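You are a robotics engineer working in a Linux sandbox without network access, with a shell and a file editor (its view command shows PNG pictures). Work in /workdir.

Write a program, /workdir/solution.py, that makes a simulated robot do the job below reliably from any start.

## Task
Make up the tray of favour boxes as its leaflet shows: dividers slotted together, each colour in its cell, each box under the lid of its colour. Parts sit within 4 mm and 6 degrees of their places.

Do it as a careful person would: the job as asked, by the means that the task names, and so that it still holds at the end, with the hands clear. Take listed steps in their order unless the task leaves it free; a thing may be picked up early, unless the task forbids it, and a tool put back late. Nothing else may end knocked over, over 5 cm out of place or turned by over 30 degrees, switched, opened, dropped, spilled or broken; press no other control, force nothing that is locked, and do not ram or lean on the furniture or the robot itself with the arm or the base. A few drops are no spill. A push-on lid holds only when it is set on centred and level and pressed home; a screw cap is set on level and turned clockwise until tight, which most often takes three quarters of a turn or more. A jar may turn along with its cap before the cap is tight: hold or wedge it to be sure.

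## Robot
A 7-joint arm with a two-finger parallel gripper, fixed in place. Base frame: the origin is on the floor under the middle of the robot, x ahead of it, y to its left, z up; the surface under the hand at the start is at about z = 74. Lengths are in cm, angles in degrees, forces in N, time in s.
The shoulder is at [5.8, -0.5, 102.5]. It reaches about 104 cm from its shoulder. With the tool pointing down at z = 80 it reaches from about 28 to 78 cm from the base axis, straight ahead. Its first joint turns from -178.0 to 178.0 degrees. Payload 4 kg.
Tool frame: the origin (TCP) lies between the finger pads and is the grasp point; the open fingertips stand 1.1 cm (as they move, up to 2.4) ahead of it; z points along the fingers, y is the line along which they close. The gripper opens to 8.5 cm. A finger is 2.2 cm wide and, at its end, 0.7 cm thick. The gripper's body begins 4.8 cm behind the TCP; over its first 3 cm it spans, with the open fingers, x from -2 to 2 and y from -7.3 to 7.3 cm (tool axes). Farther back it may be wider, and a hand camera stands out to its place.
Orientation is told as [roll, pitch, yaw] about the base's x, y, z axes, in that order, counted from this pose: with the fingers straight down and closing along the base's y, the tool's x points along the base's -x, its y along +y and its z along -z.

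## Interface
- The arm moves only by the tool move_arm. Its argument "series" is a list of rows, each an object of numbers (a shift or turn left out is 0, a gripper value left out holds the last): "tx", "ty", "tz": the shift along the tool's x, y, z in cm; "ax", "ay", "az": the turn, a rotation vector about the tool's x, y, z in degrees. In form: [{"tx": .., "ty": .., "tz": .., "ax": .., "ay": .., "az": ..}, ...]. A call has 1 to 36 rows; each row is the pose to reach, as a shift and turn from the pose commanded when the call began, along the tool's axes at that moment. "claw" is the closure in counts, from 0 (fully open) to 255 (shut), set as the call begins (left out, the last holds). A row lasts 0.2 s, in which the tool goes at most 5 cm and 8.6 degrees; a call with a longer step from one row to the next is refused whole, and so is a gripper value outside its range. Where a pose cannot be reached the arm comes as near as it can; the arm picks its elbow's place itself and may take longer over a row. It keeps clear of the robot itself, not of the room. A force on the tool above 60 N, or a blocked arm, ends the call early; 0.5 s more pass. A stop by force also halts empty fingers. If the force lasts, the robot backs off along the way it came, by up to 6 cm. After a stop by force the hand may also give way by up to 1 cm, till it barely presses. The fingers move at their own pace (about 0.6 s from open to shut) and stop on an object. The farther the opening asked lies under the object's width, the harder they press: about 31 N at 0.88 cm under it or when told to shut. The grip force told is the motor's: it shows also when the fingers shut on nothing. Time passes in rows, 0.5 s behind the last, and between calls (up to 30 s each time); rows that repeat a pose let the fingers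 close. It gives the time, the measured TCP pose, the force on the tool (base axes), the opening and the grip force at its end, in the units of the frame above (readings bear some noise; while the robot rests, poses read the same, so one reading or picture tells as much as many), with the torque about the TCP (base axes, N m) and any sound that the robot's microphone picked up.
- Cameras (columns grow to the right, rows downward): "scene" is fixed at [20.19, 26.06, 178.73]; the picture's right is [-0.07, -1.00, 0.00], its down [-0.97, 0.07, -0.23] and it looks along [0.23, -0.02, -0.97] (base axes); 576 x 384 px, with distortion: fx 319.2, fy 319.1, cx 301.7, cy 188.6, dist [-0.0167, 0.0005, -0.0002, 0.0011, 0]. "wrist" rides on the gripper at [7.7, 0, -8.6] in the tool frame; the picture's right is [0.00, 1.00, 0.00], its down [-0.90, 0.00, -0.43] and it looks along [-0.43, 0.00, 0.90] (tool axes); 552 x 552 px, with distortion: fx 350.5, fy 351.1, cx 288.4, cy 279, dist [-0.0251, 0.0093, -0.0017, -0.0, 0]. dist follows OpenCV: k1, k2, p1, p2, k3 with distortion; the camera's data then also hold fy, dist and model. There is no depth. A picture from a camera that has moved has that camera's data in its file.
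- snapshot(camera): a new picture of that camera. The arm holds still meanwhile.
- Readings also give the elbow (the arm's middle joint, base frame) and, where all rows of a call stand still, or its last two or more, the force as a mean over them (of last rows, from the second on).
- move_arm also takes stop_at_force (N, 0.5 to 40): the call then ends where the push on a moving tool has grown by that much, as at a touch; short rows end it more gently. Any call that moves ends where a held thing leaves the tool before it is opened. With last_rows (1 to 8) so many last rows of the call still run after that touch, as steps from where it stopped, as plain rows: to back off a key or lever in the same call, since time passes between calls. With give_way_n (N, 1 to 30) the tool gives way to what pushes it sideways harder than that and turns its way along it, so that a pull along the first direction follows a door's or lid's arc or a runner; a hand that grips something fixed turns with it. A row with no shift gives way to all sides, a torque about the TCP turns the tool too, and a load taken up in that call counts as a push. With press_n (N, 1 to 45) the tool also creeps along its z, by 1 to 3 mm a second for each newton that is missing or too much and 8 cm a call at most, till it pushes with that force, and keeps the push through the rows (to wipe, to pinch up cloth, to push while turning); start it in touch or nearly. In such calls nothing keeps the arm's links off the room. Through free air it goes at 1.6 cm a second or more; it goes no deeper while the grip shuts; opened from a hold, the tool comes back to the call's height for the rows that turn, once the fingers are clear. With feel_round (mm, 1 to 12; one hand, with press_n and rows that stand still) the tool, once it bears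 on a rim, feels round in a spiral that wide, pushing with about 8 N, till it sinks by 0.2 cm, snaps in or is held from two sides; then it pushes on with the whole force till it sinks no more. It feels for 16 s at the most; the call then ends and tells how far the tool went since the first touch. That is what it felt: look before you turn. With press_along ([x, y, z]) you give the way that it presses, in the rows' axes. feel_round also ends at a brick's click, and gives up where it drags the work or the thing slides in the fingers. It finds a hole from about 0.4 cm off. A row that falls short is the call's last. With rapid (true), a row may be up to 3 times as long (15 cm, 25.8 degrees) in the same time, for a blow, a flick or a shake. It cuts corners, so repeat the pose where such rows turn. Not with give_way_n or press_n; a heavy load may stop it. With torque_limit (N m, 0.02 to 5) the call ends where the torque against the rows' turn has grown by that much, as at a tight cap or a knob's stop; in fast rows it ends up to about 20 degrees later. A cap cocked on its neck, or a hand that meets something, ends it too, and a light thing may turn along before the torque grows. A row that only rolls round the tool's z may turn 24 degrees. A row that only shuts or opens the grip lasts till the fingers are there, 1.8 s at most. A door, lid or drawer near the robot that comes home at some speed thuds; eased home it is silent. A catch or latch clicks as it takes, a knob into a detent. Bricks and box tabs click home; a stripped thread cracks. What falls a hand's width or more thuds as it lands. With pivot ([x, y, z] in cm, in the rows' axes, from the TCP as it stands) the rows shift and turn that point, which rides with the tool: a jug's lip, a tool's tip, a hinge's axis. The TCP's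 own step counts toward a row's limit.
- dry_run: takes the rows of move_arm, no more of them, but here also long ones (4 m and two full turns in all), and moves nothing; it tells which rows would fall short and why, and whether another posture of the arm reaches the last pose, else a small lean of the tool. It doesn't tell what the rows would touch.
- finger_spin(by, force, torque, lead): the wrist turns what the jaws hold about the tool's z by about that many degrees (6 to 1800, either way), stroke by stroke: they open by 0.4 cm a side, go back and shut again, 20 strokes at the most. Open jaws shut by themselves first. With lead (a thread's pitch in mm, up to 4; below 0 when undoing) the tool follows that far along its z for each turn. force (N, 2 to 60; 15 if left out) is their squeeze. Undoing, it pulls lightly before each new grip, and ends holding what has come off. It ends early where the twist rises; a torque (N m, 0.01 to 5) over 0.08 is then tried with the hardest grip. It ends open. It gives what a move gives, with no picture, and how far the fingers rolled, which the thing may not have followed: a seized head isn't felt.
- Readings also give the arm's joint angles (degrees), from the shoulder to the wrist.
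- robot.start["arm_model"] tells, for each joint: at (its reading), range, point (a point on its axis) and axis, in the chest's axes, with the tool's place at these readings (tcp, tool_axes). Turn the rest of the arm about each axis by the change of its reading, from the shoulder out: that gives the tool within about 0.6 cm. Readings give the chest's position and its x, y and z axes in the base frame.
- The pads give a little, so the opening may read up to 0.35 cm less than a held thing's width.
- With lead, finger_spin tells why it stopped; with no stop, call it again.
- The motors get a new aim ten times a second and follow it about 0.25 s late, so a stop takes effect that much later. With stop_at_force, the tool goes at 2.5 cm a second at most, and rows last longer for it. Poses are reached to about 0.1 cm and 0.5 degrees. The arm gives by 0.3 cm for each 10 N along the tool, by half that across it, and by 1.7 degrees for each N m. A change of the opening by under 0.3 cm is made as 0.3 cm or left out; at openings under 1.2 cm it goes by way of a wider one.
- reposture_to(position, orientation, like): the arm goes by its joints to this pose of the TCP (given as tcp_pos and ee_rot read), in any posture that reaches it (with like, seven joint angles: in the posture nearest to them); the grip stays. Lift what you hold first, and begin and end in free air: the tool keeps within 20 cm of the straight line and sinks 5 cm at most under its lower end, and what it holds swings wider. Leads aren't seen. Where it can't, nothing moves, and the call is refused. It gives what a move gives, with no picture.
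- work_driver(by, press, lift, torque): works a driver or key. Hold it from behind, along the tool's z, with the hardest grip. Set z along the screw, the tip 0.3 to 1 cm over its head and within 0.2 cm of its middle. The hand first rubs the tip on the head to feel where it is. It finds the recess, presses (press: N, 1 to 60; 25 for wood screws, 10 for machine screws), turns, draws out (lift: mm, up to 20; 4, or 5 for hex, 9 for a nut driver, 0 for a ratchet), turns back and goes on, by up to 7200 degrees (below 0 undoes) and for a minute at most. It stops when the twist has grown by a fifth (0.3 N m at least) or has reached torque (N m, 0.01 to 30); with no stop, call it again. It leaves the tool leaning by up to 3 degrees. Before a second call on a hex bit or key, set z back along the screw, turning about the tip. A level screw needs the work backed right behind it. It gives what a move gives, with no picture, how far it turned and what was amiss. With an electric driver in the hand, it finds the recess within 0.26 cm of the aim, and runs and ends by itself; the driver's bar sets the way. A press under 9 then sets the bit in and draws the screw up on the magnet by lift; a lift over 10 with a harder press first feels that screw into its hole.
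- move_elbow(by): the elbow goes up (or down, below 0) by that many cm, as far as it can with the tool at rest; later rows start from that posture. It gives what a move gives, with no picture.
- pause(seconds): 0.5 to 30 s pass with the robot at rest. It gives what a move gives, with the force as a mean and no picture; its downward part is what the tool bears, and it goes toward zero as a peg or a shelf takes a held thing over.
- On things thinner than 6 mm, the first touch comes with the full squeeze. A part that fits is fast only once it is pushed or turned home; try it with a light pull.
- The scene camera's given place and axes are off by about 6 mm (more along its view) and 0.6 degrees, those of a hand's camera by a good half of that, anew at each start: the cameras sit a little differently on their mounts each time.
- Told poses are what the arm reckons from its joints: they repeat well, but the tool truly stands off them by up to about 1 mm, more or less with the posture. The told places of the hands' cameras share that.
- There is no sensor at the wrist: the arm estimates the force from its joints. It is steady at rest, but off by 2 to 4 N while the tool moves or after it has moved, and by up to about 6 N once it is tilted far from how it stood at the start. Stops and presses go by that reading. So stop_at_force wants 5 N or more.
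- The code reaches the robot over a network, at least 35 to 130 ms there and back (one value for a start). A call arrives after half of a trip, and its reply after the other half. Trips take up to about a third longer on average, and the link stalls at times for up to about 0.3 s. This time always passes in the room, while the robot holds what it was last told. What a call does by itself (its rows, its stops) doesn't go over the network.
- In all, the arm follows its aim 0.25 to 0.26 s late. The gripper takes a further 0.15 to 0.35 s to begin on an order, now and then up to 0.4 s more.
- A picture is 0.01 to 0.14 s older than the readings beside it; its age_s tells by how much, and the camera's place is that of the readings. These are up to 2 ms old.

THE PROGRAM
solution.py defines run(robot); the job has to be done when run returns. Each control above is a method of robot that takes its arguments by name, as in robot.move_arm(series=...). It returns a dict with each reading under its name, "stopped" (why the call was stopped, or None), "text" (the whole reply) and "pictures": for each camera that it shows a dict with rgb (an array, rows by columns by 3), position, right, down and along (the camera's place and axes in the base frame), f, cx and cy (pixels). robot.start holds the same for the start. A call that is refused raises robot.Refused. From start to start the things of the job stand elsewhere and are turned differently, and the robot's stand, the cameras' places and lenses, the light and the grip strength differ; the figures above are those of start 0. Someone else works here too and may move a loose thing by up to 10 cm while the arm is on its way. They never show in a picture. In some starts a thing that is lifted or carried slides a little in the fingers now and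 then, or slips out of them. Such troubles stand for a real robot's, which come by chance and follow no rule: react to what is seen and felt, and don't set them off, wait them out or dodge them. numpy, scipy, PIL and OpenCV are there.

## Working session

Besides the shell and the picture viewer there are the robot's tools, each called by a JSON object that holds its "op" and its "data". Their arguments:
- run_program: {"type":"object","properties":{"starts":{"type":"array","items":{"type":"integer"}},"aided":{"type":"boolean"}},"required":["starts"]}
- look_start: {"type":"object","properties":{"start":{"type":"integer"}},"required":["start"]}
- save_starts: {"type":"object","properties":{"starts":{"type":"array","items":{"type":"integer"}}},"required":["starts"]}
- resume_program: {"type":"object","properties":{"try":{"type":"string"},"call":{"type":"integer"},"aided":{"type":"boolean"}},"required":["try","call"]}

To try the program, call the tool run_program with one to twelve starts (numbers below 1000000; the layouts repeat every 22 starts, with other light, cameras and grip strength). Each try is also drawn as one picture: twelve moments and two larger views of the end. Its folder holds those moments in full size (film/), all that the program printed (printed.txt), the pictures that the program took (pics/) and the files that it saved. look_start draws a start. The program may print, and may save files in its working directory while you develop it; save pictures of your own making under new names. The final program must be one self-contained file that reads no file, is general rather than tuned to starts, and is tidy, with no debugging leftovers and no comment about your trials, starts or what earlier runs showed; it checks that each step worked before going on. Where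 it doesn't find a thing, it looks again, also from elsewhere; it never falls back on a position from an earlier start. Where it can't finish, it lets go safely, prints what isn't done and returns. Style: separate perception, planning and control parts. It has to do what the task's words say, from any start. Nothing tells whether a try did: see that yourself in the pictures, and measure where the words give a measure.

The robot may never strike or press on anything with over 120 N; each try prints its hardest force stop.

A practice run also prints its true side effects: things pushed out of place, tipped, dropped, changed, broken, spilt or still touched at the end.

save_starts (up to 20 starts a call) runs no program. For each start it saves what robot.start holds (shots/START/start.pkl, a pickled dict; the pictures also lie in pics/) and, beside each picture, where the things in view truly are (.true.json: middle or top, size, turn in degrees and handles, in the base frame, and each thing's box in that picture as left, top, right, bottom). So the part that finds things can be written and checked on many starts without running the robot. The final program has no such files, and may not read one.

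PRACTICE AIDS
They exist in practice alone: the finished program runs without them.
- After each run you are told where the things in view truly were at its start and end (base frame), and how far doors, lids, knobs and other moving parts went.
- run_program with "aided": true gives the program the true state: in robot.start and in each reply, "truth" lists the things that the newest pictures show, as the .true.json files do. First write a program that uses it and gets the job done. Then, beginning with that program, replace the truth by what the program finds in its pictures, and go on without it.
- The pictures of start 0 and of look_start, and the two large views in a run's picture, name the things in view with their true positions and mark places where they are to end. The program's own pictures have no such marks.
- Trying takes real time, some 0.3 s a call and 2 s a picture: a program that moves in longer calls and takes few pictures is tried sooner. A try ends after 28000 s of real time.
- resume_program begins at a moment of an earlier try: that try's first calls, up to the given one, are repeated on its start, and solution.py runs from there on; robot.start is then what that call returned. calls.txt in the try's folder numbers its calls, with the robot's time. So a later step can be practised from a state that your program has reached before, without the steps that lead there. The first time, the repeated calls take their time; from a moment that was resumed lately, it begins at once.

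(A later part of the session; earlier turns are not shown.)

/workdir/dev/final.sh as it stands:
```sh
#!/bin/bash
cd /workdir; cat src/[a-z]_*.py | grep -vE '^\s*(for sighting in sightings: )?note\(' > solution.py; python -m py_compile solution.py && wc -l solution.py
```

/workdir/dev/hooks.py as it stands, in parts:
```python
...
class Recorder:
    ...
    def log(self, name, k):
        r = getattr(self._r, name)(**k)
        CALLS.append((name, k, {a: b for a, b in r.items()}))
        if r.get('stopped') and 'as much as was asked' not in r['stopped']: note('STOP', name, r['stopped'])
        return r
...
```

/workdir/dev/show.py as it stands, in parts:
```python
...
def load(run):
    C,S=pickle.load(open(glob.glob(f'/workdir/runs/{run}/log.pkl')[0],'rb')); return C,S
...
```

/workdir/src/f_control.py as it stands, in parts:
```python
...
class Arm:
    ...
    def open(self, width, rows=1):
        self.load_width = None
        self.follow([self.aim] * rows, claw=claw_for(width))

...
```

```bash
cd /workdir && for s in 107 210; do cat runs/030_start$s/notes.txt | cut -c1-200 | grep -E 'posture|survey|leaflet|STOP'; head -4 runs/030_start$s/calls.txt | cut -c1-250; python3 - <<EOF
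import pickle
C,S=pickle.load(open('runs/030_start$s/log.pkl','rb'))
for n,k,r in C[:4]: print(n,r.get('joint angles'),r.get('tcp_pos'),r.get('ee_rot'),r.get('stopped'), r['text'][:200] if n=='reposture_to' else '')
print(S[-1]['lost'], len(S[-1]['parts']))
EOF
done
```

```text
[2] posture [11.4, 23.1, 1.3, 67.4, -0.4, 89.4, 0.3] [ 53.17   8.88 109.98]
[18] leaflet 0.86 ['red', 'yellow', 'green', 'pink', 'blue', 'white'] [62.03 53.18 75.2 ] -44.69
[28] survey [ 0.31  0.27  0.18  0.21  0.01 -0.08] 0.4 17
1 1.0 s move_arm
2 9.1 s reposture_to
3 12.9 s move_arm
4 13.1 s snapshot
move_arm [118.0, -43.0, 79.2, 87.7, 42.7, 98.8, 145.5] [45.55, -6.48, 108.04] [0.1, -0.1, -0.1] None 
reposture_to [11.4, 23.1, 1.3, 67.4, -0.4, 89.4, 0.3] [53.17, 8.88, 109.98] [0.1, 0.1, -169.5] None time_s: 9.1
tcp_pos: [53.17, 8.88, 109.98]
ee_rot: [0.1, 0.1, -169.5]
wrist_force: [1.4, -0.3, 1.0]
ft_torque: [-0.11, 0.06, 0.08]
grip_width: 8.51
gripper_force: 0.1
joint angles: [11.4, 23.1, 1.3, 6
move_arm [57.2, 27.9, -22.7, 65.5, 10.1, 88.5, -7.5] [22.87, 46.96, 108.14] [-0.3, 0.0, -109.7] None 
snapshot None None None None 
{} 17
[2] posture [22.7, 23.2, 0.2, 67.2, -0.3, 89.6, 0.3] [ 50.24  18.73 110.01]
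[18] leaflet 0.93 ['red', 'yellow', 'green', 'pink', 'blue', 'white'] [61.69 51.55 75.2 ] -41.16
[28] survey [-0.09  0.12 -0.2  -0.37  0.1  -0.19] 0.44 17
1 1.0 s move_arm
2 8.6 s reposture_to
3 11.8 s move_arm
4 11.8 s snapshot
move_arm [128.9, -38.8, 84.0, 87.9, 38.8, 95.2, 137.6] [46.0, 2.02, 108.03] [0.0, -0.2, -0.1] None 
reposture_to [22.7, 23.2, 0.2, 67.2, -0.3, 89.6, 0.3] [50.24, 18.73, 110.01] [-0.2, 0.1, -157.1] None time_s: 8.6
tcp_pos: [50.24, 18.73, 110.01]
ee_rot: [-0.2, 0.1, -157.1]
wrist_force: [-0.3, 0.1, 0.4]
ft_torque: [-0.1, -0.01, 0.12]
grip_width: 8.51
gripper_force: 0.0
joint angles: [22.7, 23.2, 0.2,
move_arm [59.9, 27.8, -18.2, 65.3, 8.5, 88.5, -6.4] [23.02, 46.98, 107.93] [0.2, -0.4, -110.0] None 
snapshot None None None None 
{} 17
```

View /workdir/runs/030_start107/film.png

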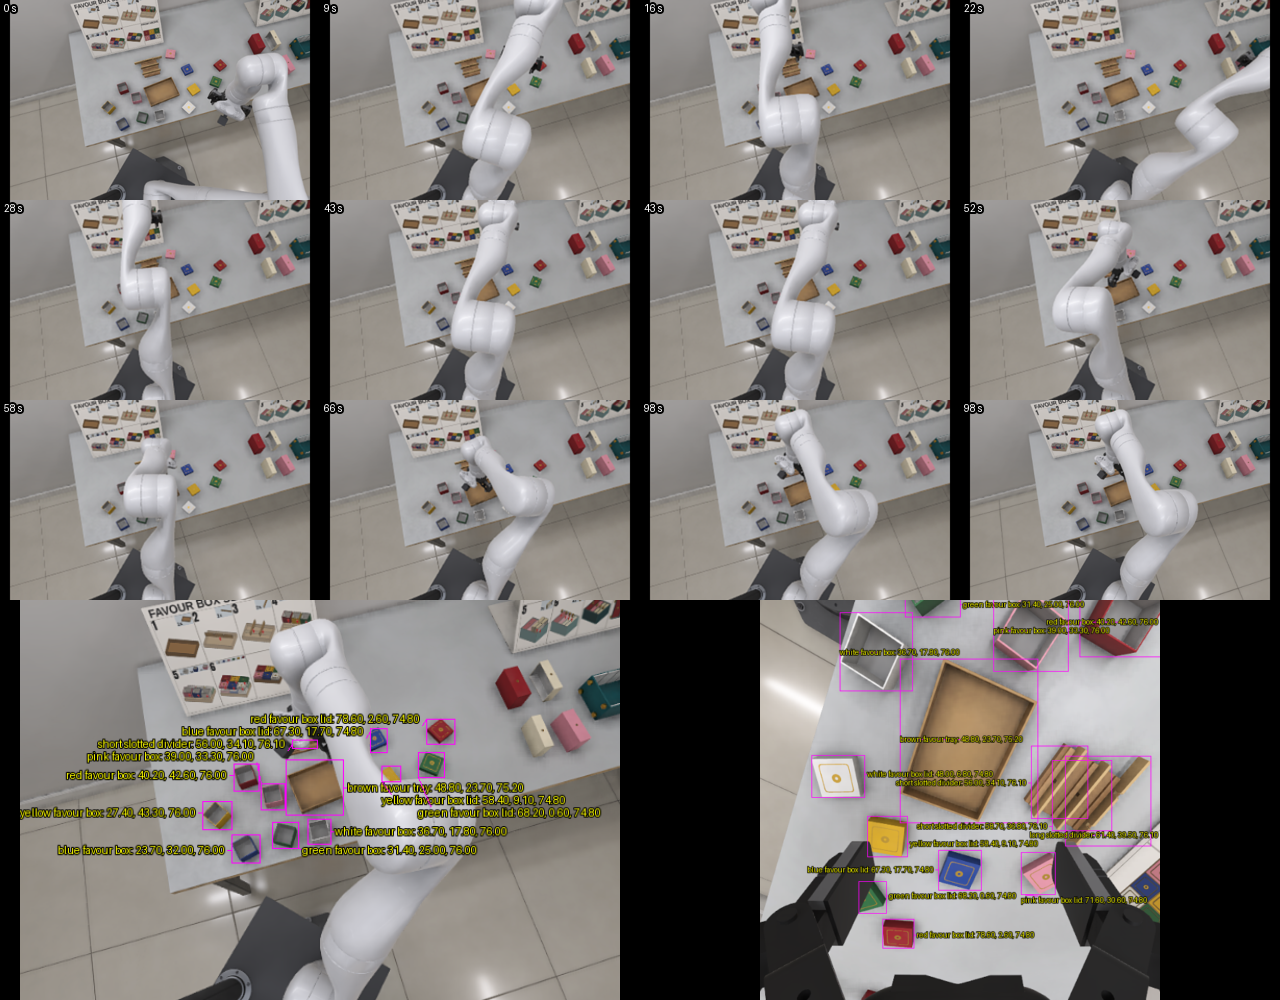

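```bash
cd /workdir && dev/final.sh && grep -n "note(" solution.py | head; awk 'length>120' solution.py | wc -l; python -m pyflakes solution.py 2>/dev/null | head; cp solution.py old/final_ctx7a.py
```

```text
2277 solution.py
0
```

{"op": "run_program", "data": {"starts": [213,282,300,301,302,303,304,305,306,307,308,309]}}

```text
start 213: the program ran to its end; ended at 585 s after 342 calls; force stops 0; side effects: none; picture: runs/031_start213/film.png
truly, at the start (base frame, cm): brown favour tray middle [44.5, 22.6, 75.2], turned -45.0 degrees; long slotted divider middle [49.5, 41.5, 76.1], turned -41.0 degrees; short slotted divider middle [44.5, 35.7, 76.1], turned -41.0 degrees; short slotted divider middle [47.0, 38.6, 76.1], turned -41.0 degrees; red favour box middle [25.3, 33.9, 76.0], turned 20.0 degrees; red favour box lid middle [74.8, 13.3, 74.8], turned -16.0 degrees; yellow favour box middle [11.6, 39.7, 76.0], turned 59.0 degrees; yellow favour box lid middle [42.0, 8.1, 74.8], turned -164.0 degrees; green favour box middle [36.1, 46.1, 76.0], turned 129.0 degrees; green favour box lid middle [61.7, 16.4, 74.8], turned -97.0 degrees; pink favour box middle [29.6, 54.7, 76.0], turned 139.0 degrees; pink favour box lid middle [32.1, 17.9, 74.8], turned -103.0 degrees; blue favour box middle [16.7, 31.1, 76.0], turned 120.0 degrees; blue favour box lid middle [69.0, 6.3, 74.8], turned 43.0 degrees; white favour box middle [19.2, 46.0, 76.0], turned 27.0 degrees; white favour box lid middle [50.6, 0.1, 74.8], turned -178.0 degrees
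truly, at the end (base frame, cm): brown favour tray middle [44.1, 22.8, 75.2], turned -46.0 degrees; short slotted divider middle [42.3, 24.8, 75.4], turned 44.0 degrees; red favour box lid middle [42.3, 28.7, 77.7], turned 44.0 degrees; yellow favour box lid middle [46.1, 24.8, 77.7], turned 134.0 degrees; green favour box lid middle [49.8, 20.9, 77.7], turned -135.0 degrees; pink favour box lid middle [38.5, 24.8, 77.7], turned -136.0 degrees; blue favour box lid middle [42.2, 21.0, 77.7], turned 44.0 degrees; white favour box lid middle [46.0, 17.1, 77.7], turned -136.0 degrees; divider rack middle [47.0, 38.6, 74.7], turned -41.0 degrees; favour tray leaflet middle [78.5, 37.6, 87.3], turned -37.0 degrees
The tray is made up.

start 282: the program ran to its end; ended at 599 s after 345 calls; force stops 0; side effects: none; picture: runs/031_start282/film.png
truly, at the start (base frame, cm): brown favour tray middle [49.1, 24.5, 75.2], turned -34.0 degrees; long slotted divider middle [57.6, 45.7, 76.1], turned -61.0 degrees; short slotted divider middle [51.0, 42.0, 76.1], turned -61.0 degrees; short slotted divider middle [54.3, 43.8, 76.1], turned -61.0 degrees; red favour box middle [36.1, 21.0, 76.0], turned -118.0 degrees; red favour box lid middle [41.9, 14.3, 74.8], turned 114.0 degrees; yellow favour box middle [34.6, 34.7, 76.0], turned -135.0 degrees; yellow favour box lid middle [68.0, -6.5, 74.8], turned 113.0 degrees; green favour box middle [29.5, 43.0, 76.0], turned 70.0 degrees; green favour box lid middle [71.9, 29.6, 74.8], turned 88.0 degrees; pink favour box middle [34.7, 59.1, 76.0], turned -120.0 degrees; pink favour box lid middle [67.0, 15.5, 74.8], turned -107.0 degrees; blue favour box middle [18.7, 39.4, 76.0], turned 178.0 degrees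; blue favour box lid middle [60.9, -1.0, 74.8], turned 158.0 degrees; white favour box middle [42.3, 40.0, 76.0], turned -46.0 degrees; white favour box lid middle [58.9, 10.0, 74.8], turned -71.0 degrees
truly, at the end (base frame, cm): brown favour tray middle [48.5, 25.0, 75.2], turned -34.0 degrees; long slotted divider middle [48.5, 25.1, 75.4], turned 146.0 degrees; red favour box lid middle [45.5, 30.4, 77.7], turned 146.0 degrees; yellow favour box lid middle [50.0, 27.4, 77.7], turned 56.0 degrees; green favour box lid middle [54.6, 24.2, 77.7], turned 56.0 degrees; pink favour box lid middle [42.5, 25.9, 77.7], turned -34.0 degrees; blue favour box lid middle [47.0, 22.9, 77.7], turned -124.0 degrees; white favour box lid middle [51.5, 19.8, 77.7], turned -34.0 degrees; divider rack middle [54.3, 43.8, 74.7], turned -60.0 degrees; favour tray leaflet middle [67.6, 59.1, 87.3], turned -48.0 degrees
The tray is made up.

start 300: the program ran to its end; ended at 651 s after 379 calls; force stops 0; side effects: none; picture: runs/031_start300/film.png
truly, at the start (base frame, cm): brown favour tray middle [48.5, 20.2, 75.2], turned -135.0 degrees; long slotted divider middle [60.3, 37.5, 76.1], turned -46.0 degrees; short slotted divider middle [54.8, 32.2, 76.1], turned -46.0 degrees; short slotted divider middle [57.6, 34.8, 76.1], turned -46.0 degrees; red favour box middle [39.9, 60.4, 76.0], turned -133.0 degrees; red favour box lid middle [69.2, 3.6, 74.8], turned 19.0 degrees; yellow favour box middle [37.1, 27.5, 76.0], turned -138.0 degrees; yellow favour box lid middle [84.4, 13.4, 74.8], turned -116.0 degrees; green favour box middle [36.1, 51.1, 76.0], turned -127.0 degrees; green favour box lid middle [55.9, 0.7, 74.8], turned -56.0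 degrees; pink favour box middle [26.5, 34.2, 76.0], turned -64.0 degrees; pink favour box lid middle [64.7, 23.6, 74.8], turned -102.0 degrees; blue favour box middle [30.3, 41.9, 76.0], turned -115.0 degrees; blue favour box lid middle [71.2, 15.5, 74.8], turned 169.0 degrees; white favour box middle [58.4, 13.5, 76.0], turned 116.0 degrees; white favour box lid middle [71.6, 28.3, 74.8], turned 53.0 degrees
truly, at the end (base frame, cm): brown favour tray middle [49.2, 21.0, 75.2], turned -136.0 degrees; short slotted divider middle [47.3, 19.1, 75.4], turned -47.0 degrees; red favour box lid middle [55.1, 22.7, 77.7], turned 44.0 degrees; yellow favour box lid middle [51.2, 19.0, 77.7], turned -46.0 degrees; green favour box lid middle [47.3, 15.3, 77.7], turned -46.0 degrees; pink favour box lid middle [51.4, 26.6, 77.7], turned -137.0 degrees; blue favour box lid middle [47.5, 23.0, 77.7], turned -136.0 degrees; white favour box lid middle [43.4, 19.3, 77.7], turned 44.0 degrees; divider rack middle [57.6, 34.8, 74.7], turned -46.0 degrees; favour tray leaflet middle [67.7, 58.5, 87.3], turned -41.0 degrees
The tray is made up.

start 301: the program ran to its end; ended at 707 s after 423 calls; force stops 0; side effects: none; picture: runs/031_start301/film.png
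truly, at the start (base frame, cm): brown favour tray middle [44.5, 22.6, 75.2], turned -45.0 degrees; long slotted divider middle [49.5, 41.5, 76.1], turned -41.0 degrees; short slotted divider middle [44.5, 35.7, 76.1], turned -41.0 degrees; short slotted divider middle [47.0, 38.6, 76.1], turned -41.0 degrees; red favour box middle [25.3, 33.9, 76.0], turned 20.0 degrees; red favour box lid middle [74.8, 13.3, 74.8], turned -16.0 degrees; yellow favour box middle [11.6, 39.7, 76.0], turned 59.0 degrees; yellow favour box lid middle [42.0, 8.1, 74.8], turned -164.0 degrees; green favour box middle [36.1, 46.1, 76.0], turned 129.0 degrees; green favour box lid middle [61.7, 16.4, 74.8], turned -97.0 degrees; pink favour box middle [29.6, 54.7, 76.0], turned 139.0 degrees; pink favour box lid middle [32.1, 17.9, 74.8], turned -103.0 degrees; blue favour box middle [16.7, 31.1, 76.0], turned 120.0 degrees; blue favour box lid middle [69.0, 6.3, 74.8], turned 43.0 degrees; white favour box middle [19.2, 46.0, 76.0], turned 27.0 degrees; white favour box lid middle [50.6, 0.1, 74.8], turned -178.0 degrees
truly, at the end (base frame, cm): brown favour tray middle [44.2, 22.5, 75.2], turned -45.0 degrees; red favour box lid middle [42.3, 28.3, 77.7], turned 45.0 degrees; yellow favour box lid middle [46.1, 24.5, 77.7], turned 135.0 degrees; green favour box lid middle [49.8, 20.7, 77.7], turned -135.0 degrees; pink favour box lid middle [38.5, 24.5, 77.7], turned -135.0 degrees; blue favour box lid middle [42.2, 20.7, 77.7], turned 45.0 degrees; white favour box lid middle [46.2, 16.8, 77.7], turned 135.0 degrees; divider rack middle [46.9, 38.6, 74.7], turned -41.0 degrees; favour tray leaflet middle [78.5, 37.6, 87.3], turned -37.0 degrees
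The tray is made up.

start 302: the program ran to its end; ended at 838 s after 419 calls; force stops 0; side effects: none; picture: runs/031_start302/film.png
truly, at the start (base frame, cm): brown favour tray middle [45.0, 17.6, 75.2], turned 81.0 degrees; long slotted divider middle [72.0, 19.5, 76.1], turned -89.0 degrees; short slotted divider middle [64.4, 19.4, 76.1], turned -89.0 degrees; short slotted divider middle [68.2, 19.5, 76.1], turned -89.0 degrees; red favour box middle [54.5, 56.7, 76.0], turned 89.0 degrees; red favour box lid middle [54.7, 2.8, 74.8], turned 59.0 degrees; yellow favour box middle [61.6, 39.0, 76.0], turned -145.0 degrees; yellow favour box lid middle [56.5, -10.4, 74.8], turned 70.0 degrees; green favour box middle [66.4, 30.1, 76.0], turned -93.0 degrees; green favour box lid middle [74.9, -6.5, 74.8], turned -16.0 degrees; pink favour box middle [58.3, 16.6, 76.0], turned 169.0 degrees; pink favour box lid middle [43.4, -4.6, 74.8], turned 41.0 degrees; blue favour box middle [43.0, 52.9, 76.0], turned -141.0 degrees; blue favour box lid middle [66.0, -1.9, 74.8], turned 111.0 degrees; white favour box middle [45.4, 37.0, 76.0], turned -59.0 degrees; white favour box lid middle [53.9, -20.3, 74.8], turned -30.0 degrees
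truly, at the end (base frame, cm): brown favour tray middle [44.8, 18.0, 75.2], turned 80.0 degrees; short slotted divider middle [45.4, 20.8, 75.4], turned 170.0 degrees; short slotted divider middle [44.4, 15.4, 75.4], turned -10.0 degrees; red favour box lid middle [48.4, 22.9, 77.7], turned 80.0 degrees; yellow favour box lid middle [47.5, 17.5, 77.7], turned 170.0 degrees; green favour box lid middle [46.6, 12.3, 77.7], turned 80.0 degrees; pink favour box lid middle [43.1, 23.9, 77.7], turned 80.0 degrees; blue favour box lid middle [42.3, 18.6, 77.7], turned 80.0 degrees; white favour box lid middle [41.3, 13.2, 77.7], turned -10.0 degrees; divider rack middle [68.0, 19.4, 74.7], turned -89.0 degrees; favour tray leaflet middle [85.7, 22.0, 87.3], turned -90.0 degrees
The tray is made up.

start 303: the program ran to its end; ended at 547 s after 312 calls; force stops 0; side effects: none; picture: runs/031_start303/film.png
truly, at the start (base frame, cm): brown favour tray middle [42.6, 26.5, 75.2], turned -48.0 degrees; long slotted divider middle [55.1, 41.0, 76.1], turned -73.0 degrees; short slotted divider middle [47.8, 38.8, 76.1], turned -73.0 degrees; short slotted divider middle [51.5, 39.9, 76.1], turned -73.0 degrees; red favour box middle [31.5, 20.5, 76.0], turned -70.0 degrees; red favour box lid middle [39.5, 11.0, 74.8], turned 102.0 degrees; yellow favour box middle [12.6, 41.3, 76.0], turned -142.0 degrees; yellow favour box lid middle [61.9, 27.8, 74.8], turned -137.0 degrees; green favour box middle [22.6, 29.3, 76.0], turned -131.0 degrees; green favour box lid middle [59.1, -5.2, 74.8], turned 71.0 degrees; pink favour box middle [30.7, 37.0, 76.0], turned -87.0 degrees; pink favour box lid middle [51.5, 5.3, 74.8], turned 119.0 degrees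; blue favour box middle [35.7, 44.3, 76.0], turned -88.0 degrees; blue favour box lid middle [57.4, 14.7, 74.8], turned -118.0 degrees; white favour box middle [34.0, 59.5, 76.0], turned -43.0 degrees; white favour box lid middle [70.2, 9.8, 74.8], turned -30.0 degrees
truly, at the end (base frame, cm): brown favour tray middle [42.7, 27.0, 75.2], turned -49.0 degrees; short slotted divider middle [40.9, 29.1, 75.4], turned -140.0 degrees; red favour box lid middle [41.2, 33.0, 77.7], turned 131.0 degrees; yellow favour box lid middle [44.8, 28.8, 77.7], turned 131.0 degrees; green favour box lid middle [48.4, 24.7, 77.7], turned 41.0 degrees; pink favour box lid middle [37.1, 29.4, 77.7], turned 131.0 degrees; blue favour box lid middle [40.7, 25.3, 77.7], turned -48.0 degrees; white favour box lid middle [44.3, 21.2, 77.7], turned 41.0 degrees; divider rack middle [51.4, 39.9, 74.7], turned -73.0 degrees; favour tray leaflet middle [66.4, 55.3, 87.3], turned -43.0 degrees
The tray is made up.

start 304: the program ran to its end; ended at 571 s after 343 calls; force stops 0; side effects: none; picture: runs/031_start304/film.png
truly, at the start (base frame, cm): brown favour tray middle [49.1, 24.5, 75.2], turned -34.0 degrees; long slotted divider middle [57.6, 45.7, 76.1], turned -61.0 degrees; short slotted divider middle [51.0, 42.0, 76.1], turned -61.0 degrees; short slotted divider middle [54.3, 43.8, 76.1], turned -61.0 degrees; red favour box middle [36.1, 21.0, 76.0], turned -118.0 degrees; red favour box lid middle [41.9, 14.3, 74.8], turned 114.0 degrees; yellow favour box middle [34.6, 34.7, 76.0], turned -135.0 degrees; yellow favour box lid middle [68.0, -6.5, 74.8], turned 113.0 degrees; green favour box middle [29.5, 43.0, 76.0], turned 70.0 degrees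; green favour box lid middle [71.9, 29.6, 74.8], turned 88.0 degrees; pink favour box middle [34.7, 59.1, 76.0], turned -120.0 degrees; pink favour box lid middle [67.0, 15.5, 74.8], turned -107.0 degrees; blue favour box middle [18.7, 39.4, 76.0], turned 178.0 degrees; blue favour box lid middle [60.9, -1.0, 74.8], turned 158.0 degrees; white favour box middle [42.3, 40.0, 76.0], turned -46.0 degrees; white favour box lid middle [58.9, 10.0, 74.8], turned -71.0 degrees
truly, at the end (base frame, cm): brown favour tray middle [48.8, 24.2, 75.2], turned -34.0 degrees; long slotted divider middle [48.8, 24.3, 75.4], turned 146.0 degrees; red favour box lid middle [45.9, 29.5, 77.7], turned 146.0 degrees; yellow favour box lid middle [50.4, 26.4, 77.7], turned 56.0 degrees; green favour box lid middle [54.9, 23.3, 77.7], turned 56.0 degrees; pink favour box lid middle [42.9, 25.0, 77.7], turned -34.0 degrees; blue favour box lid middle [47.3, 22.0, 77.7], turned -124.0 degrees; white favour box lid middle [51.8, 19.0, 77.7], turned -34.0 degrees; divider rack middle [54.3, 43.8, 74.7], turned -60.0 degrees; favour tray leaflet middle [67.6, 59.1, 87.3], turned -48.0 degrees
The tray is made up.

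start 305: the program ran to its end; ended at 590 s after 343 calls; force stops 0; side effects: none; picture: runs/031_start305/film.png
truly, at the start (base frame, cm): brown favour tray middle [48.8, 23.7, 75.2], turned -38.0 degrees; long slotted divider middle [61.4, 39.5, 76.1], turned -45.0 degrees; short slotted divider middle [56.0, 34.1, 76.1], turned -45.0 degrees; short slotted divider middle [58.7, 36.8, 76.1], turned -45.0 degrees; red favour box middle [40.2, 42.6, 76.0], turned 140.0 degrees; red favour box lid middle [78.6, 2.6, 74.8], turned -111.0 degrees; yellow favour box middle [27.4, 43.3, 76.0], turned -100.0 degrees; yellow favour box lid middle [58.4, 9.1, 74.8], turned -27.0 degrees; green favour box middle [31.4, 25.0, 76.0], turned -75.0 degrees; green favour box lid middle [68.2, 0.6, 74.8], turned 95.0 degrees; pink favour box middle [39.0, 33.3, 76.0], turned 133.0 degrees; pink favour box lid middle [71.6, 30.6, 74.8], turned 21.0 degrees; blue favour box middle [23.7, 32.0, 76.0], turned 59.0 degrees; blue favour box lid middle [67.3, 17.7, 74.8], turned 55.0 degrees; white favour box middle [36.7, 17.8, 76.0], turned 42.0 degrees; white favour box lid middle [48.0, 6.8, 74.8], turned 75.0 degrees
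truly, at the end (base frame, cm): brown favour tray middle [48.4, 23.9, 75.2], turned -38.0 degrees; long slotted divider middle [48.4, 23.9, 75.4], turned -38.0 degrees; short slotted divider middle [46.3, 25.6, 75.4], turned 52.0 degrees; red favour box lid middle [45.9, 29.4, 77.7], turned -38.0 degrees; yellow favour box lid middle [50.2, 26.0, 77.7], turned -38.0 degrees; green favour box lid middle [54.5, 22.7, 77.7], turned 52.0 degrees; pink favour box lid middle [42.5, 25.1, 77.7], turned 52.0 degrees; blue favour box lid middle [46.8, 21.8, 77.7], turned 52.0 degrees; white favour box lid middle [51.1, 18.4, 77.7], turned 142.0 degrees; divider rack middle [58.7, 36.7, 74.7], turned -45.0 degrees; favour tray leaflet middle [69.3, 60.0, 87.3], turned -47.0 degrees
The tray is made up.

start 306: the program ran to its end; ended at 599 s after 322 calls; force stops 0; side effects: none; picture: runs/031_start306/film.png
truly, at the start (base frame, cm): brown favour tray middle [38.7, 28.2, 75.2], turned -52.0 degrees; long slotted divider middle [54.3, 41.6, 76.1], turned -33.0 degrees; short slotted divider middle [50.2, 35.2, 76.1], turned -33.0 degrees; short slotted divider middle [52.2, 38.4, 76.1], turned -33.0 degrees; red favour box middle [19.1, 46.9, 76.0], turned -122.0 degrees; red favour box lid middle [30.1, 18.9, 74.8], turned -10.0 degrees; yellow favour box middle [36.4, 13.7, 76.0], turned -39.0 degrees; yellow favour box lid middle [56.9, 22.1, 74.8], turned 27.0 degrees; green favour box middle [35.3, 50.5, 76.0], turned 41.0 degrees; green favour box lid middle [67.8, 1.1, 74.8], turned -121.0 degrees; pink favour box middle [25.8, 34.9, 76.0], turned -156.0 degrees; pink favour box lid middle [49.0, 11.1, 74.8], turned -92.0 degrees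; blue favour box middle [32.8, 61.1, 76.0], turned 33.0 degrees; blue favour box lid middle [41.6, 5.0, 74.8], turned 61.0 degrees; white favour box middle [24.9, 57.7, 76.0], turned -62.0 degrees; white favour box lid middle [54.4, 1.1, 74.8], turned 158.0 degrees
truly, at the end (base frame, cm): brown favour tray middle [38.4, 29.1, 75.2], turned -52.0 degrees; short slotted divider middle [36.7, 31.3, 75.4], turned 38.0 degrees; red favour box lid middle [37.2, 35.0, 77.7], turned -52.0 degrees; yellow favour box lid middle [40.6, 30.7, 77.7], turned 129.0 degrees; green favour box lid middle [44.0, 26.5, 77.7], turned -142.0 degrees; pink favour box lid middle [32.8, 31.7, 77.7], turned -53.0 degrees; blue favour box lid middle [36.4, 27.5, 77.7], turned 129.0 degrees; white favour box lid middle [39.7, 23.3, 77.7], turned -142.0 degrees; divider rack middle [52.2, 38.4, 74.7], turned -33.0 degrees; favour tray leaflet middle [68.3, 52.4, 87.3], turned -40.0 degrees
The tray is made up.

start 307: the program ran to its end; ended at 560 s after 321 calls; force stops 0; side effects: none; picture: runs/031_start307/film.png
truly, at the start (base frame, cm): brown favour tray middle [37.7, 28.3, 75.2], turned 85.0 degrees; long slotted divider middle [59.6, 46.6, 76.1], turned -42.0 degrees; short slotted divider middle [54.5, 41.0, 76.1], turned -42.0 degrees; short slotted divider middle [57.0, 43.8, 76.1], turned -42.0 degrees; red favour box middle [32.0, 46.4, 76.0], turned 6.0 degrees; red favour box lid middle [54.0, 19.2, 74.8], turned -120.0 degrees; yellow favour box middle [15.0, 57.7, 76.0], turned 105.0 degrees; yellow favour box lid middle [65.1, 34.0, 74.8], turned -124.0 degrees; green favour box middle [34.7, 57.4, 76.0], turned -54.0 degrees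; green favour box lid middle [69.9, 17.8, 74.8], turned 117.0 degrees; pink favour box middle [47.2, 54.9, 76.0], turned -43.0 degrees; pink favour box lid middle [60.3, 25.2, 74.8], turned -11.0 degrees; blue favour box middle [25.3, 62.0, 76.0], turned -147.0 degrees; blue favour box lid middle [77.5, 35.5, 74.8], turned 35.0 degrees; white favour box middle [16.9, 48.5, 76.0], turned -144.0 degrees; white favour box lid middle [59.1, 12.1, 74.8], turned 8.0 degrees
truly, at the end (base frame, cm): brown favour tray middle [37.6, 28.8, 75.2], turned 85.0 degrees; short slotted divider middle [37.9, 31.6, 75.4], turned -6.0 degrees; short slotted divider middle [37.4, 26.2, 75.4], turned -5.0 degrees; red favour box lid middle [40.8, 34.0, 77.7], turned -96.0 degrees; yellow favour box lid middle [40.3, 28.6, 77.7], turned -95.0 degrees; green favour box lid middle [39.9, 23.2, 77.7], turned 175.0 degrees; pink favour box lid middle [35.5, 34.6, 77.7], turned -6.0 degrees; blue favour box lid middle [34.9, 29.1, 77.7], turned 86.0 degrees; white favour box lid middle [34.5, 23.6, 77.7], turned -6.0 degrees; divider rack middle [57.0, 43.7, 74.7], turned -42.0 degrees; favour tray leaflet middle [64.7, 60.3, 87.3], turned -46.0 degrees
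The tray is made up.

start 308: the program ran to its end; ended at 667 s after 403 calls; force stops 0; side effects: none; picture: runs/031_start308/film.png
truly, at the start (base frame, cm): brown favour tray middle [43.8, 16.0, 75.2], turned -89.0 degrees; long slotted divider middle [58.7, 36.3, 76.1], turned -51.0 degrees; short slotted divider middle [52.8, 31.6, 76.1], turned -51.0 degrees; short slotted divider middle [55.7, 33.9, 76.1], turned -51.0 degrees; red favour box middle [37.0, 47.0, 76.0], turned -143.0 degrees; red favour box lid middle [64.5, 14.9, 74.8], turned 138.0 degrees; yellow favour box middle [28.5, 24.1, 76.0], turned -9.0 degrees; yellow favour box lid middle [53.2, -3.4, 74.8], turned -154.0 degrees; green favour box middle [35.4, 28.2, 76.0], turned -57.0 degrees; green favour box lid middle [80.3, 7.0, 74.8], turned -65.0 degrees; pink favour box middle [26.7, 46.6, 76.0], turned 73.0 degrees; pink favour box lid middle [77.7, 21.9, 74.8], turned 109.0 degrees; blue favour box middle [20.0, 37.5, 76.0], turned -96.0 degrees; blue favour box lid middle [77.4, -9.1, 74.8], turned -86.0 degrees; white favour box middle [45.3, 41.9, 76.0], turned -170.0 degrees; white favour box lid middle [59.9, 2.3, 74.8], turned -36.0 degrees
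truly, at the end (base frame, cm): brown favour tray middle [44.0, 16.2, 75.2], turned -89.0 degrees; short slotted divider middle [44.1, 18.9, 75.4], turned 1.0 degrees; red favour box lid middle [46.8, 21.7, 77.7], turned 91.0 degrees; yellow favour box lid middle [46.8, 16.3, 77.7], turned -89.0 degrees; green favour box lid middle [46.8, 10.8, 77.7], turned 1.0 degrees; pink favour box lid middle [41.4, 21.6, 77.7], turned 91.0 degrees; blue favour box lid middle [41.4, 16.1, 77.7], turned 1.0 degrees; white favour box lid middle [41.5, 10.6, 77.7], turned 0.0 degrees; divider rack middle [55.7, 33.9, 74.7], turned -51.0 degrees; favour tray leaflet middle [67.9, 51.8, 87.3], turned -46.0 degrees
The tray is made up.

start 309: the program ran to its end; ended at 632 s after 377 calls; force stops 0; side effects: none; picture: runs/031_start309/film.png
truly, at the start (base frame, cm): brown favour tray middle [57.5, 14.5, 75.2], turned -90.0 degrees; long slotted divider middle [74.6, 18.7, 76.1], turned -88.0 degrees; short slotted divider middle [67.0, 18.5, 76.1], turned -88.0 degrees; short slotted divider middle [70.8, 18.6, 76.1], turned -88.0 degrees; red favour box middle [50.0, 50.5, 76.0], turned 147.0 degrees; red favour box lid middle [45.9, 24.7, 74.8], turned 36.0 degrees; yellow favour box middle [65.3, 30.3, 76.0], turned -175.0 degrees; yellow favour box lid middle [50.3, -5.8, 74.8], turned -28.0 degrees; green favour box middle [71.5, 42.5, 76.0], turned 99.0 degrees; green favour box lid middle [62.6, -15.0, 74.8], turned 127.0 degrees; pink favour box middle [48.5, 37.2, 76.0], turned 64.0 degrees; pink favour box lid middle [59.9, 0.0, 74.8], turned -123.0 degrees; blue favour box middle [44.0, 11.3, 76.0], turned -143.0 degrees; blue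 favour box lid middle [70.9, 4.9, 74.8], turned -120.0 degrees; white favour box middle [58.5, 42.9, 76.0], turned -124.0 degrees; white favour box lid middle [71.5, -22.5, 74.8], turned -59.0 degrees
truly, at the end (base frame, cm): brown favour tray middle [57.6, 15.4, 75.2], turned -91.0 degrees; short slotted divider middle [57.7, 18.1, 75.4], turned 180.0 degrees; red favour box lid middle [60.4, 20.8, 77.7], turned -1.0 degrees; yellow favour box lid middle [60.4, 15.4, 77.7], turned 179.0 degrees; green favour box lid middle [60.3, 9.8, 77.7], turned -91.0 degrees; pink favour box lid middle [55.0, 20.8, 77.7], turned 179.0 degrees; blue favour box lid middle [55.0, 15.5, 77.7], turned -91.0 degrees; white favour box lid middle [54.9, 10.1, 77.7], turned 0.0 degrees; divider rack middle [70.8, 18.6, 74.7], turned -88.0 degrees; favour tray leaflet middle [96.1, 16.4, 87.3], turned -88.0 degrees
The tray is made up.
```

```bash
cd /workdir && ls runs/031_start300 | head; grep -n "def assembly_steps" -A28 solution.py; cat > tmp/chk.py <<'EOF'
import numpy as np
D={
213:((44.1,22.8,-46),[(42.3,28.7,44),(46.1,24.8,134),(49.8,20.9,-135),(38.5,24.8,-136),(42.2,21.0,44),(46.0,17.1,-136)]),
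282:((48.5,25.0,-34),[(45.5,30.4,146),(50.0,27.4,56),(54.6,24.2,56),(42.5,25.9,-34),(47.0,22.9,-124),(51.5,19.8,-34)]),
300:((49.2,21.0,-136),[(55.1,22.7,44),(51.2,19.0,-46),(47.3,15.3,-46),(51.4,26.6,-137),(47.5,23.0,-136),(43.4,19.3,44)]),
301:((44.2,22.5,-45),[(42.3,28.3,45),(46.1,24.5,135),(49.8,20.7,-135),(38.5,24.5,-135),(42.2,20.7,45),(46.2,16.8,135)]),
302:((44.8,18.0,80),[(48.4,22.9,80),(47.5,17.5,170),(46.6,12.3,80),(43.1,23.9,80),(42.3,18.6,80),(41.3,13.2,-10)]),
303:((42.7,27.0,-49),[(41.2,33.0,131),(44.8,28.8,131),(48.4,24.7,41),(37.1,29.4,131),(40.7,25.3,-48),(44.3,21.2,41)]),
304:((48.8,24.2,-34),[(45.9,29.5,146),(50.4,26.4,56),(54.9,23.3,56),(42.9,25.0,-34),(47.3,22.0,-124),(51.8,19.0,-34)]),
305:((48.4,23.9,-38),[(45.9,29.4,-38),(50.2,26.0,-38),(54.5,22.7,52),(42.5,25.1,52),(46.8,21.8,52),(51.1,18.4,142)]),
306:((38.4,29.1,-52),[(37.2,35.0,-52),(40.6,30.7,129),(44.0,26.5,-142),(32.8,31.7,-53),(36.4,27.5,129),(39.7,23.3,-142)]),
307:((37.6,28.8,85),[(40.8,34.0,-96),(40.3,28.6,-95),(39.9,23.2,175),(35.5,34.6,-6),(34.9,29.1,86),(34.5,23.6,-6)]),
308:((44.0,16.2,-89),[(46.8,21.7,91),(46.8,16.3,-89),(46.8,10.8,1),(41.4,21.6,91),(41.4,16.1,1),(41.5,10.6,0)]),
309:((57.6,15.4,-91),[(60.4,20.8,-1),(60.4,15.4,179),(60.3,9.8,-91),(55.0,20.8,179),(55.0,15.5,-91),(54.9,10.1,0)])}
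for s,(t,L) in D.items():
    a=np.radians(t[2]); R=np.array([[np.cos(a),-np.sin(a)],[np.sin(a),np.cos(a)]])
    loc=(np.array(L)[:,:2]-t[:2])@R
    want=np.array([(x,y) for y in (2.72,-2.72) for x in (-5.44,0,5.44)])
    e=[np.linalg.norm(loc-k*want,axis=1).max() for k in (1,-1)]
    print(s,np.round(min(e),2),'as tray' if e[0]<e[1] else 'half turn',max(abs((l[2]-t[2]+45)%90-45) for l in L))
EOF
python tmp/chk.py
```

```text
calls.txt
film
film.png
pics
printed.txt
solution.py
1659:def assembly_steps(colour_plan):
1660-    """{name: place on the tray's floor} in the leaflet's order: dividers, back row, front row, lids."""
1661-    steps = dict(zip(DIVIDERS, [Pose()] + [Pose.flat(s * CELL_PITCH / 2, 0, 0, 90) for s in (-1, 1)]))
1662-    cells = [Pose(((k % 3 - 1) * CELL_PITCH, (0.5 - k // 3) * CELL_PITCH, 0)) for k in range(6)]
1663-    steps.update({f"{colour_plan[k]} box": cells[k] for k in (0, 1, 2, 3, 5, 4)})
1664-    steps.update({f"{colour_plan[k]} lid": cells[k].raised(LID_SEAT) for k in range(6)})
1665-    return steps
1666-
1667-
1668-def references(name):
1669-    """The things that a part's place is measured from."""
1670-    return {LID: [name.replace("lid", "box")], SHORT: ["tray", "long divider"]}.get(shape_of(name), ["tray"])
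1671-
1672-
1673-def place_of(name, steps, parts):
1674-    """A part's place, as the things that it fits onto truly stand."""
1675-    place = parts["tray"].pose.raised(TRAY_WALL) @ steps[name]
1676-    base = parts.get(references(name)[-1])
1677-    if base and base.shape is BOX:
1678-        return base.pose.raised(LID_SEAT)
1679-    if base and base.shape is LONG:
1680-        slots = place.local(base.pose.apply([(s * CELL_PITCH / 2, 0, 0) for s in (-1, 1)]))
1681-        return place @ Pose(np.clip(min(slots, key=np.linalg.norm), (-0.06, -0.12, 0), (0.06, 0.12, 0)))
1682-    return place
1683-
1684-
1685-def sits_at(body, place, confined):
1686-    """Whether a part is at its place; one that other parts confine can be nowhere else once it is down."""
1687-    offset = place.local(body.pose.t)
213 0.14 as tray 1
282 0.16 as tray 0
300 0.22 as tray 1
301 0.21 as tray 0
302 0.22 half turn 0
303 0.12 as tray 1
304 0.13 as tray 0
305 0.14 as tray 0
306 0.19 as tray 1
307 0.2 half turn 1
308 0.21 as tray 1
309 0.15 as tray 1
```

View /workdir/runs/031_start300/film.png

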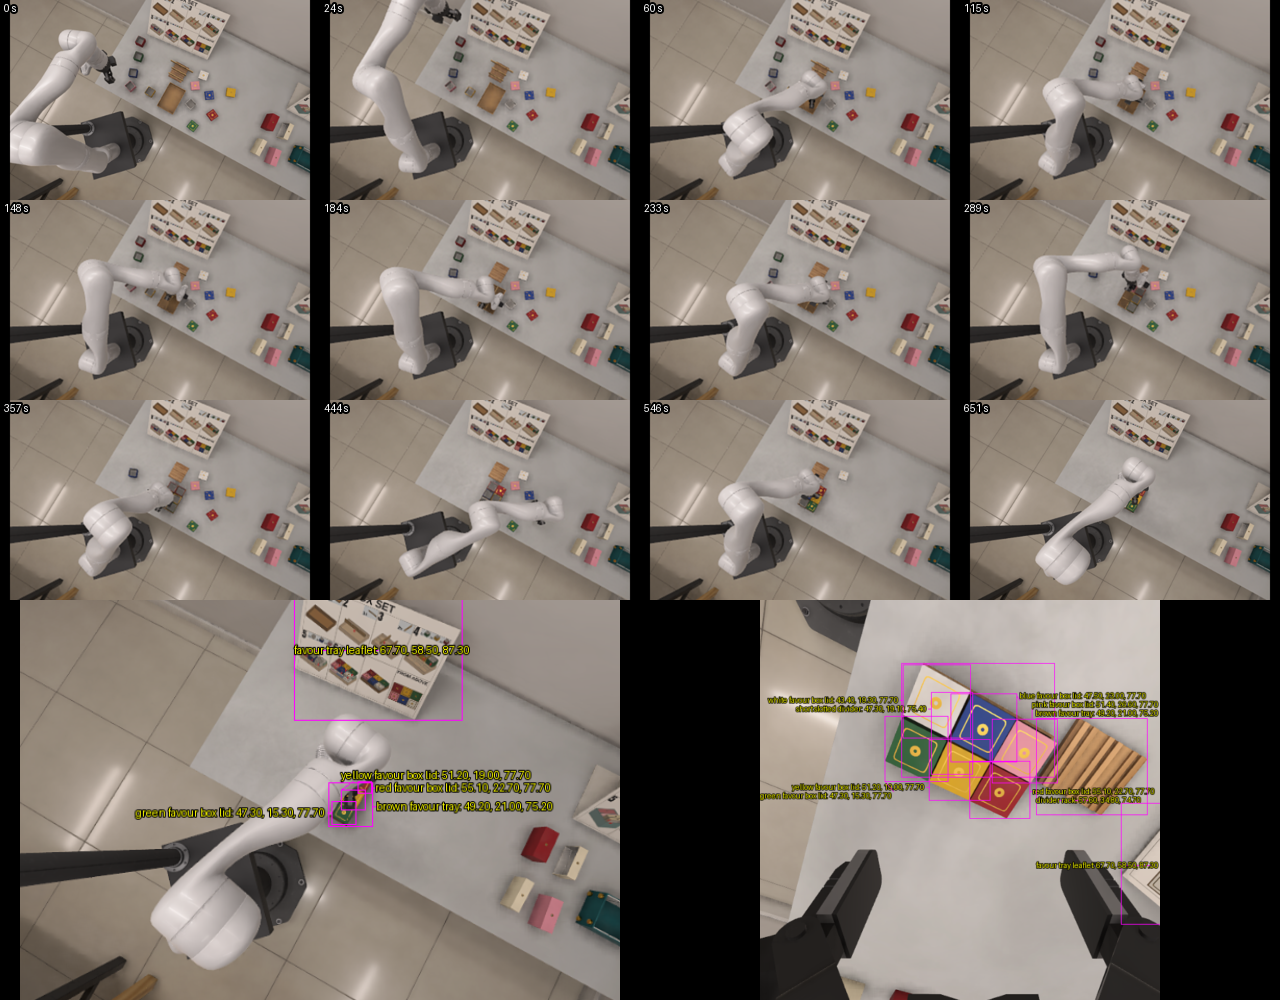

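View /workdir/runs/031_start302/film.png

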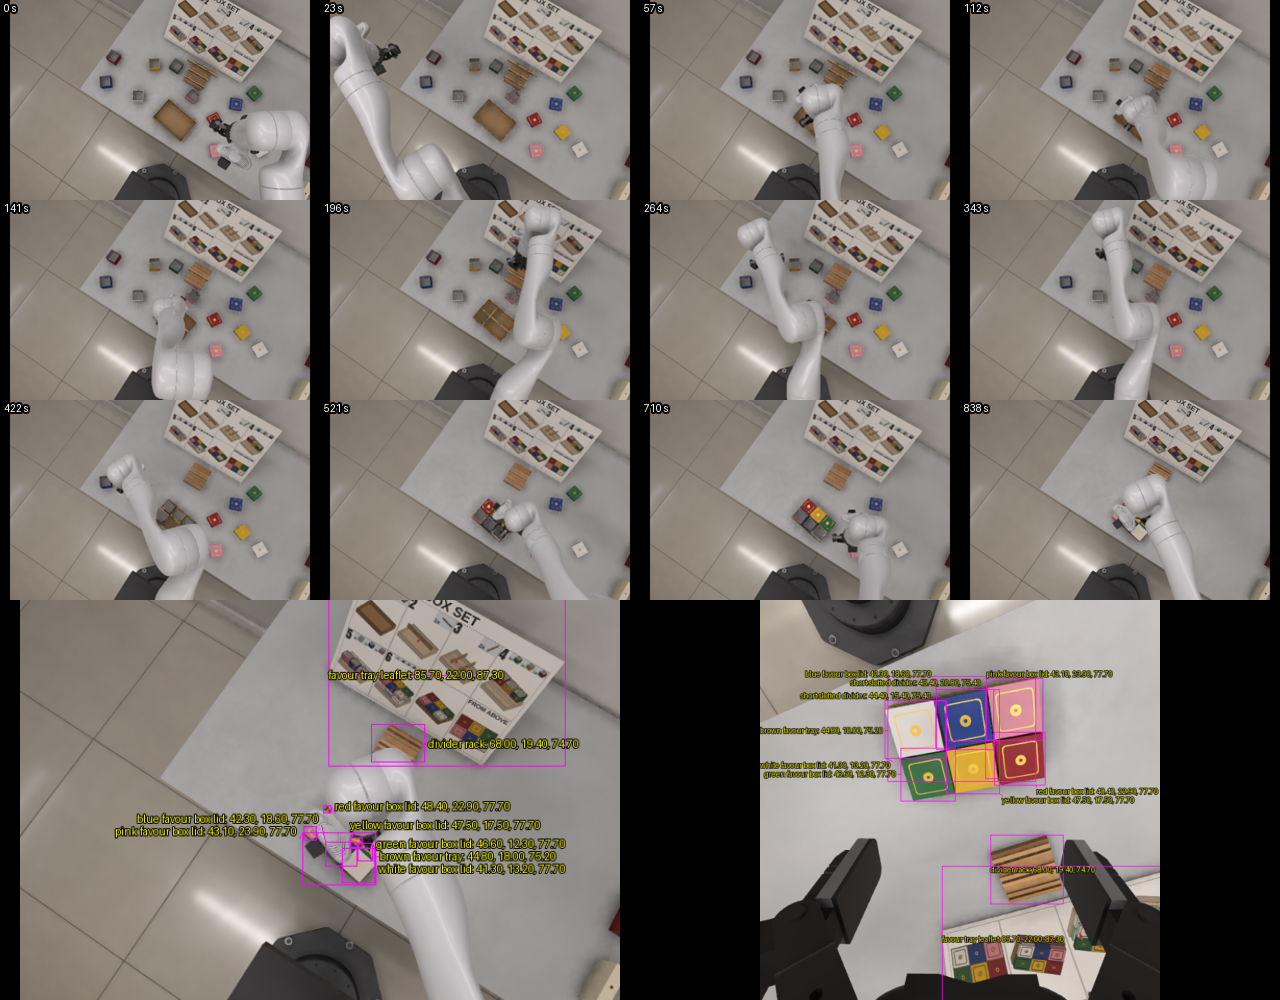

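```bash
cd /workdir && ls runs/031_start300/pics | head -5; ls runs/031_start300/pics | wc -l; sed -n 200,215p runs/031_start300/calls.txt; cat runs/031_start300/pics/$(ls runs/031_start300/pics | grep json | sed -n 40p); cat runs/031_start300/printed.txt
```

```text
000_scene.json
000_scene.png
000_wrist.json
000_wrist.png
004_wrist.json
172
200 358.2 s move_arm
201 359.1 s move_arm
202 359.2 s snapshot
203 363.0 s move_arm
204 363.1 s snapshot
205 364.4 s move_arm
206 366.3 s move_arm
207 367.5 s move_arm
208 371.4 s move_arm
209 373.9 s move_arm
210 374.0 s snapshot
211 375.1 s move_arm
212 376.2 s move_arm
213 377.1 s move_arm
214 377.2 s snapshot
215 381.5 s move_arm
{"position": [51.78, 25.73, 93.71], "right": [-0.7084, -0.7058, 0.003], "down": [-0.6377, 0.6418, 0.4261], "along": [-0.3027, 0.3, -0.9047], "f": 350.5, "cx": 288.4, "cy": 279.0, "fy": 351.1, "dist": [-0.0251, 0.0093, -0.0017, -0.0, 0], "model": "radial", "age_s": 0.02}The tray is made up.
```

{"op": "look_start", "data": {"start": 302}}

```text
time_s: 0.0
tcp_pos: [45.98, 0.21, 108.28]
ee_rot: [0.0, 0.0, 0.0]
wrist_force: [0.0, 0.0, 0.0]
ft_torque: [0.0, 0.0, 0.0]
grip_width: 8.51
gripper_force: 0.1
joint angles: [-48.6, 34.0, -85.3, 84.3, 33.9, 92.1, 145.6]
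elbow: [20.41, -18.0, 137.7]
chest position: [0.03, 0.01, 102.49]
chest axes: [[1.0, 0.0, 0.0], [0.0, 1.0, 0.0], [0.0, 0.0, 1.0]]
pictures: runs/032_start302/pics/000_scene.png, runs/032_start302/pics/000_wrist.png
```

```bash
cd /workdir && cat > tmp/mont.py <<'EOF'
import sys,glob,json,numpy as np,cv2
from PIL import Image,ImageDraw
run=sys.argv[1]
tiles=[]
for d in sorted(glob.glob(f'runs/{run}_start*')):
    if not glob.glob(d+'/calls.txt'): continue
    js=sorted(glob.glob(d+'/pics/*_wrist.json'))
    # last pictures: audit gives tray centre; take the first picture, late in the run, with exactly the first lid on
    cams=[json.load(open(j)) for j in js]
    tray=json.load(open('tmp/trays.json'))[d.split('start')[1]]
    cand=[]
    for j,c in zip(js,cams):
        p=np.array([*tray,77.5])-c['position']; z=p@c['along']
        if z<=0: continue
        u=c['cx']+c['f']*(p@c['right'])/z; v=c['cy']+c['f']*(p@c['down'])/z
        if not(120<u<430 and 100<v<400) or z>27: continue
        im=cv2.imread(j.replace('.json','.png'))
        cand.append((j,u,v,z,im))
    # count of saturated pixels near tray: jumps once lids arrive
    def sat(c):
        j,u,v,z,im=c; r=int(350*9/z); h=cv2.cvtColor(im[max(0,int(v)-r):int(v)+r,max(0,int(u)-r):int(u)+r],cv2.COLOR_BGR2HSV)
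        red=((h[...,0]<8)|(h[...,0]>170))&(h[...,1]>140)&(h[...,2]>70)
        return red.sum()*(z/350)**2
    s=[sat(c) for c in cand]
    k=len(cand)-1
    ks=[i for i in range(len(cand)) if s[i]>9 and i>len(cand)*0.45]
    k=ks[0]-int(sys.argv[2]) if ks else k
    j,u,v,z,im=cand[k]; r=int(350*12/z)
    t=Image.open(j.replace('.json','.png')).crop((u-r,v-r,u+r,v+r)).resize((400,400),Image.LANCZOS)
    ImageDraw.Draw(t).text((4,4),d.split('start')[1]+' '+j.split('/')[-1][:3],fill='yellow'); tiles.append(t)
W=4; M=Image.new('RGB',(400*W,400*((len(tiles)+W-1)//W)))
for i,t in enumerate(tiles): M.paste(t,(400*(i%W),400*(i//W)))
M.save('tmp/m1.png')
EOF
echo '{"213":[44.1,22.8],"282":[48.5,25.0],"300":[49.2,21.0],"301":[44.2,22.5],"302":[44.8,18.0],"303":[42.7,27.0],"304":[48.8,24.2],"305":[48.4,23.9],"306":[38.4,29.1],"307":[37.6,28.8],"308":[44.0,16.2],"309":[57.6,15.4]}' > tmp/trays.json; python tmp/mont.py 031 1
```

```text
(no output)
```

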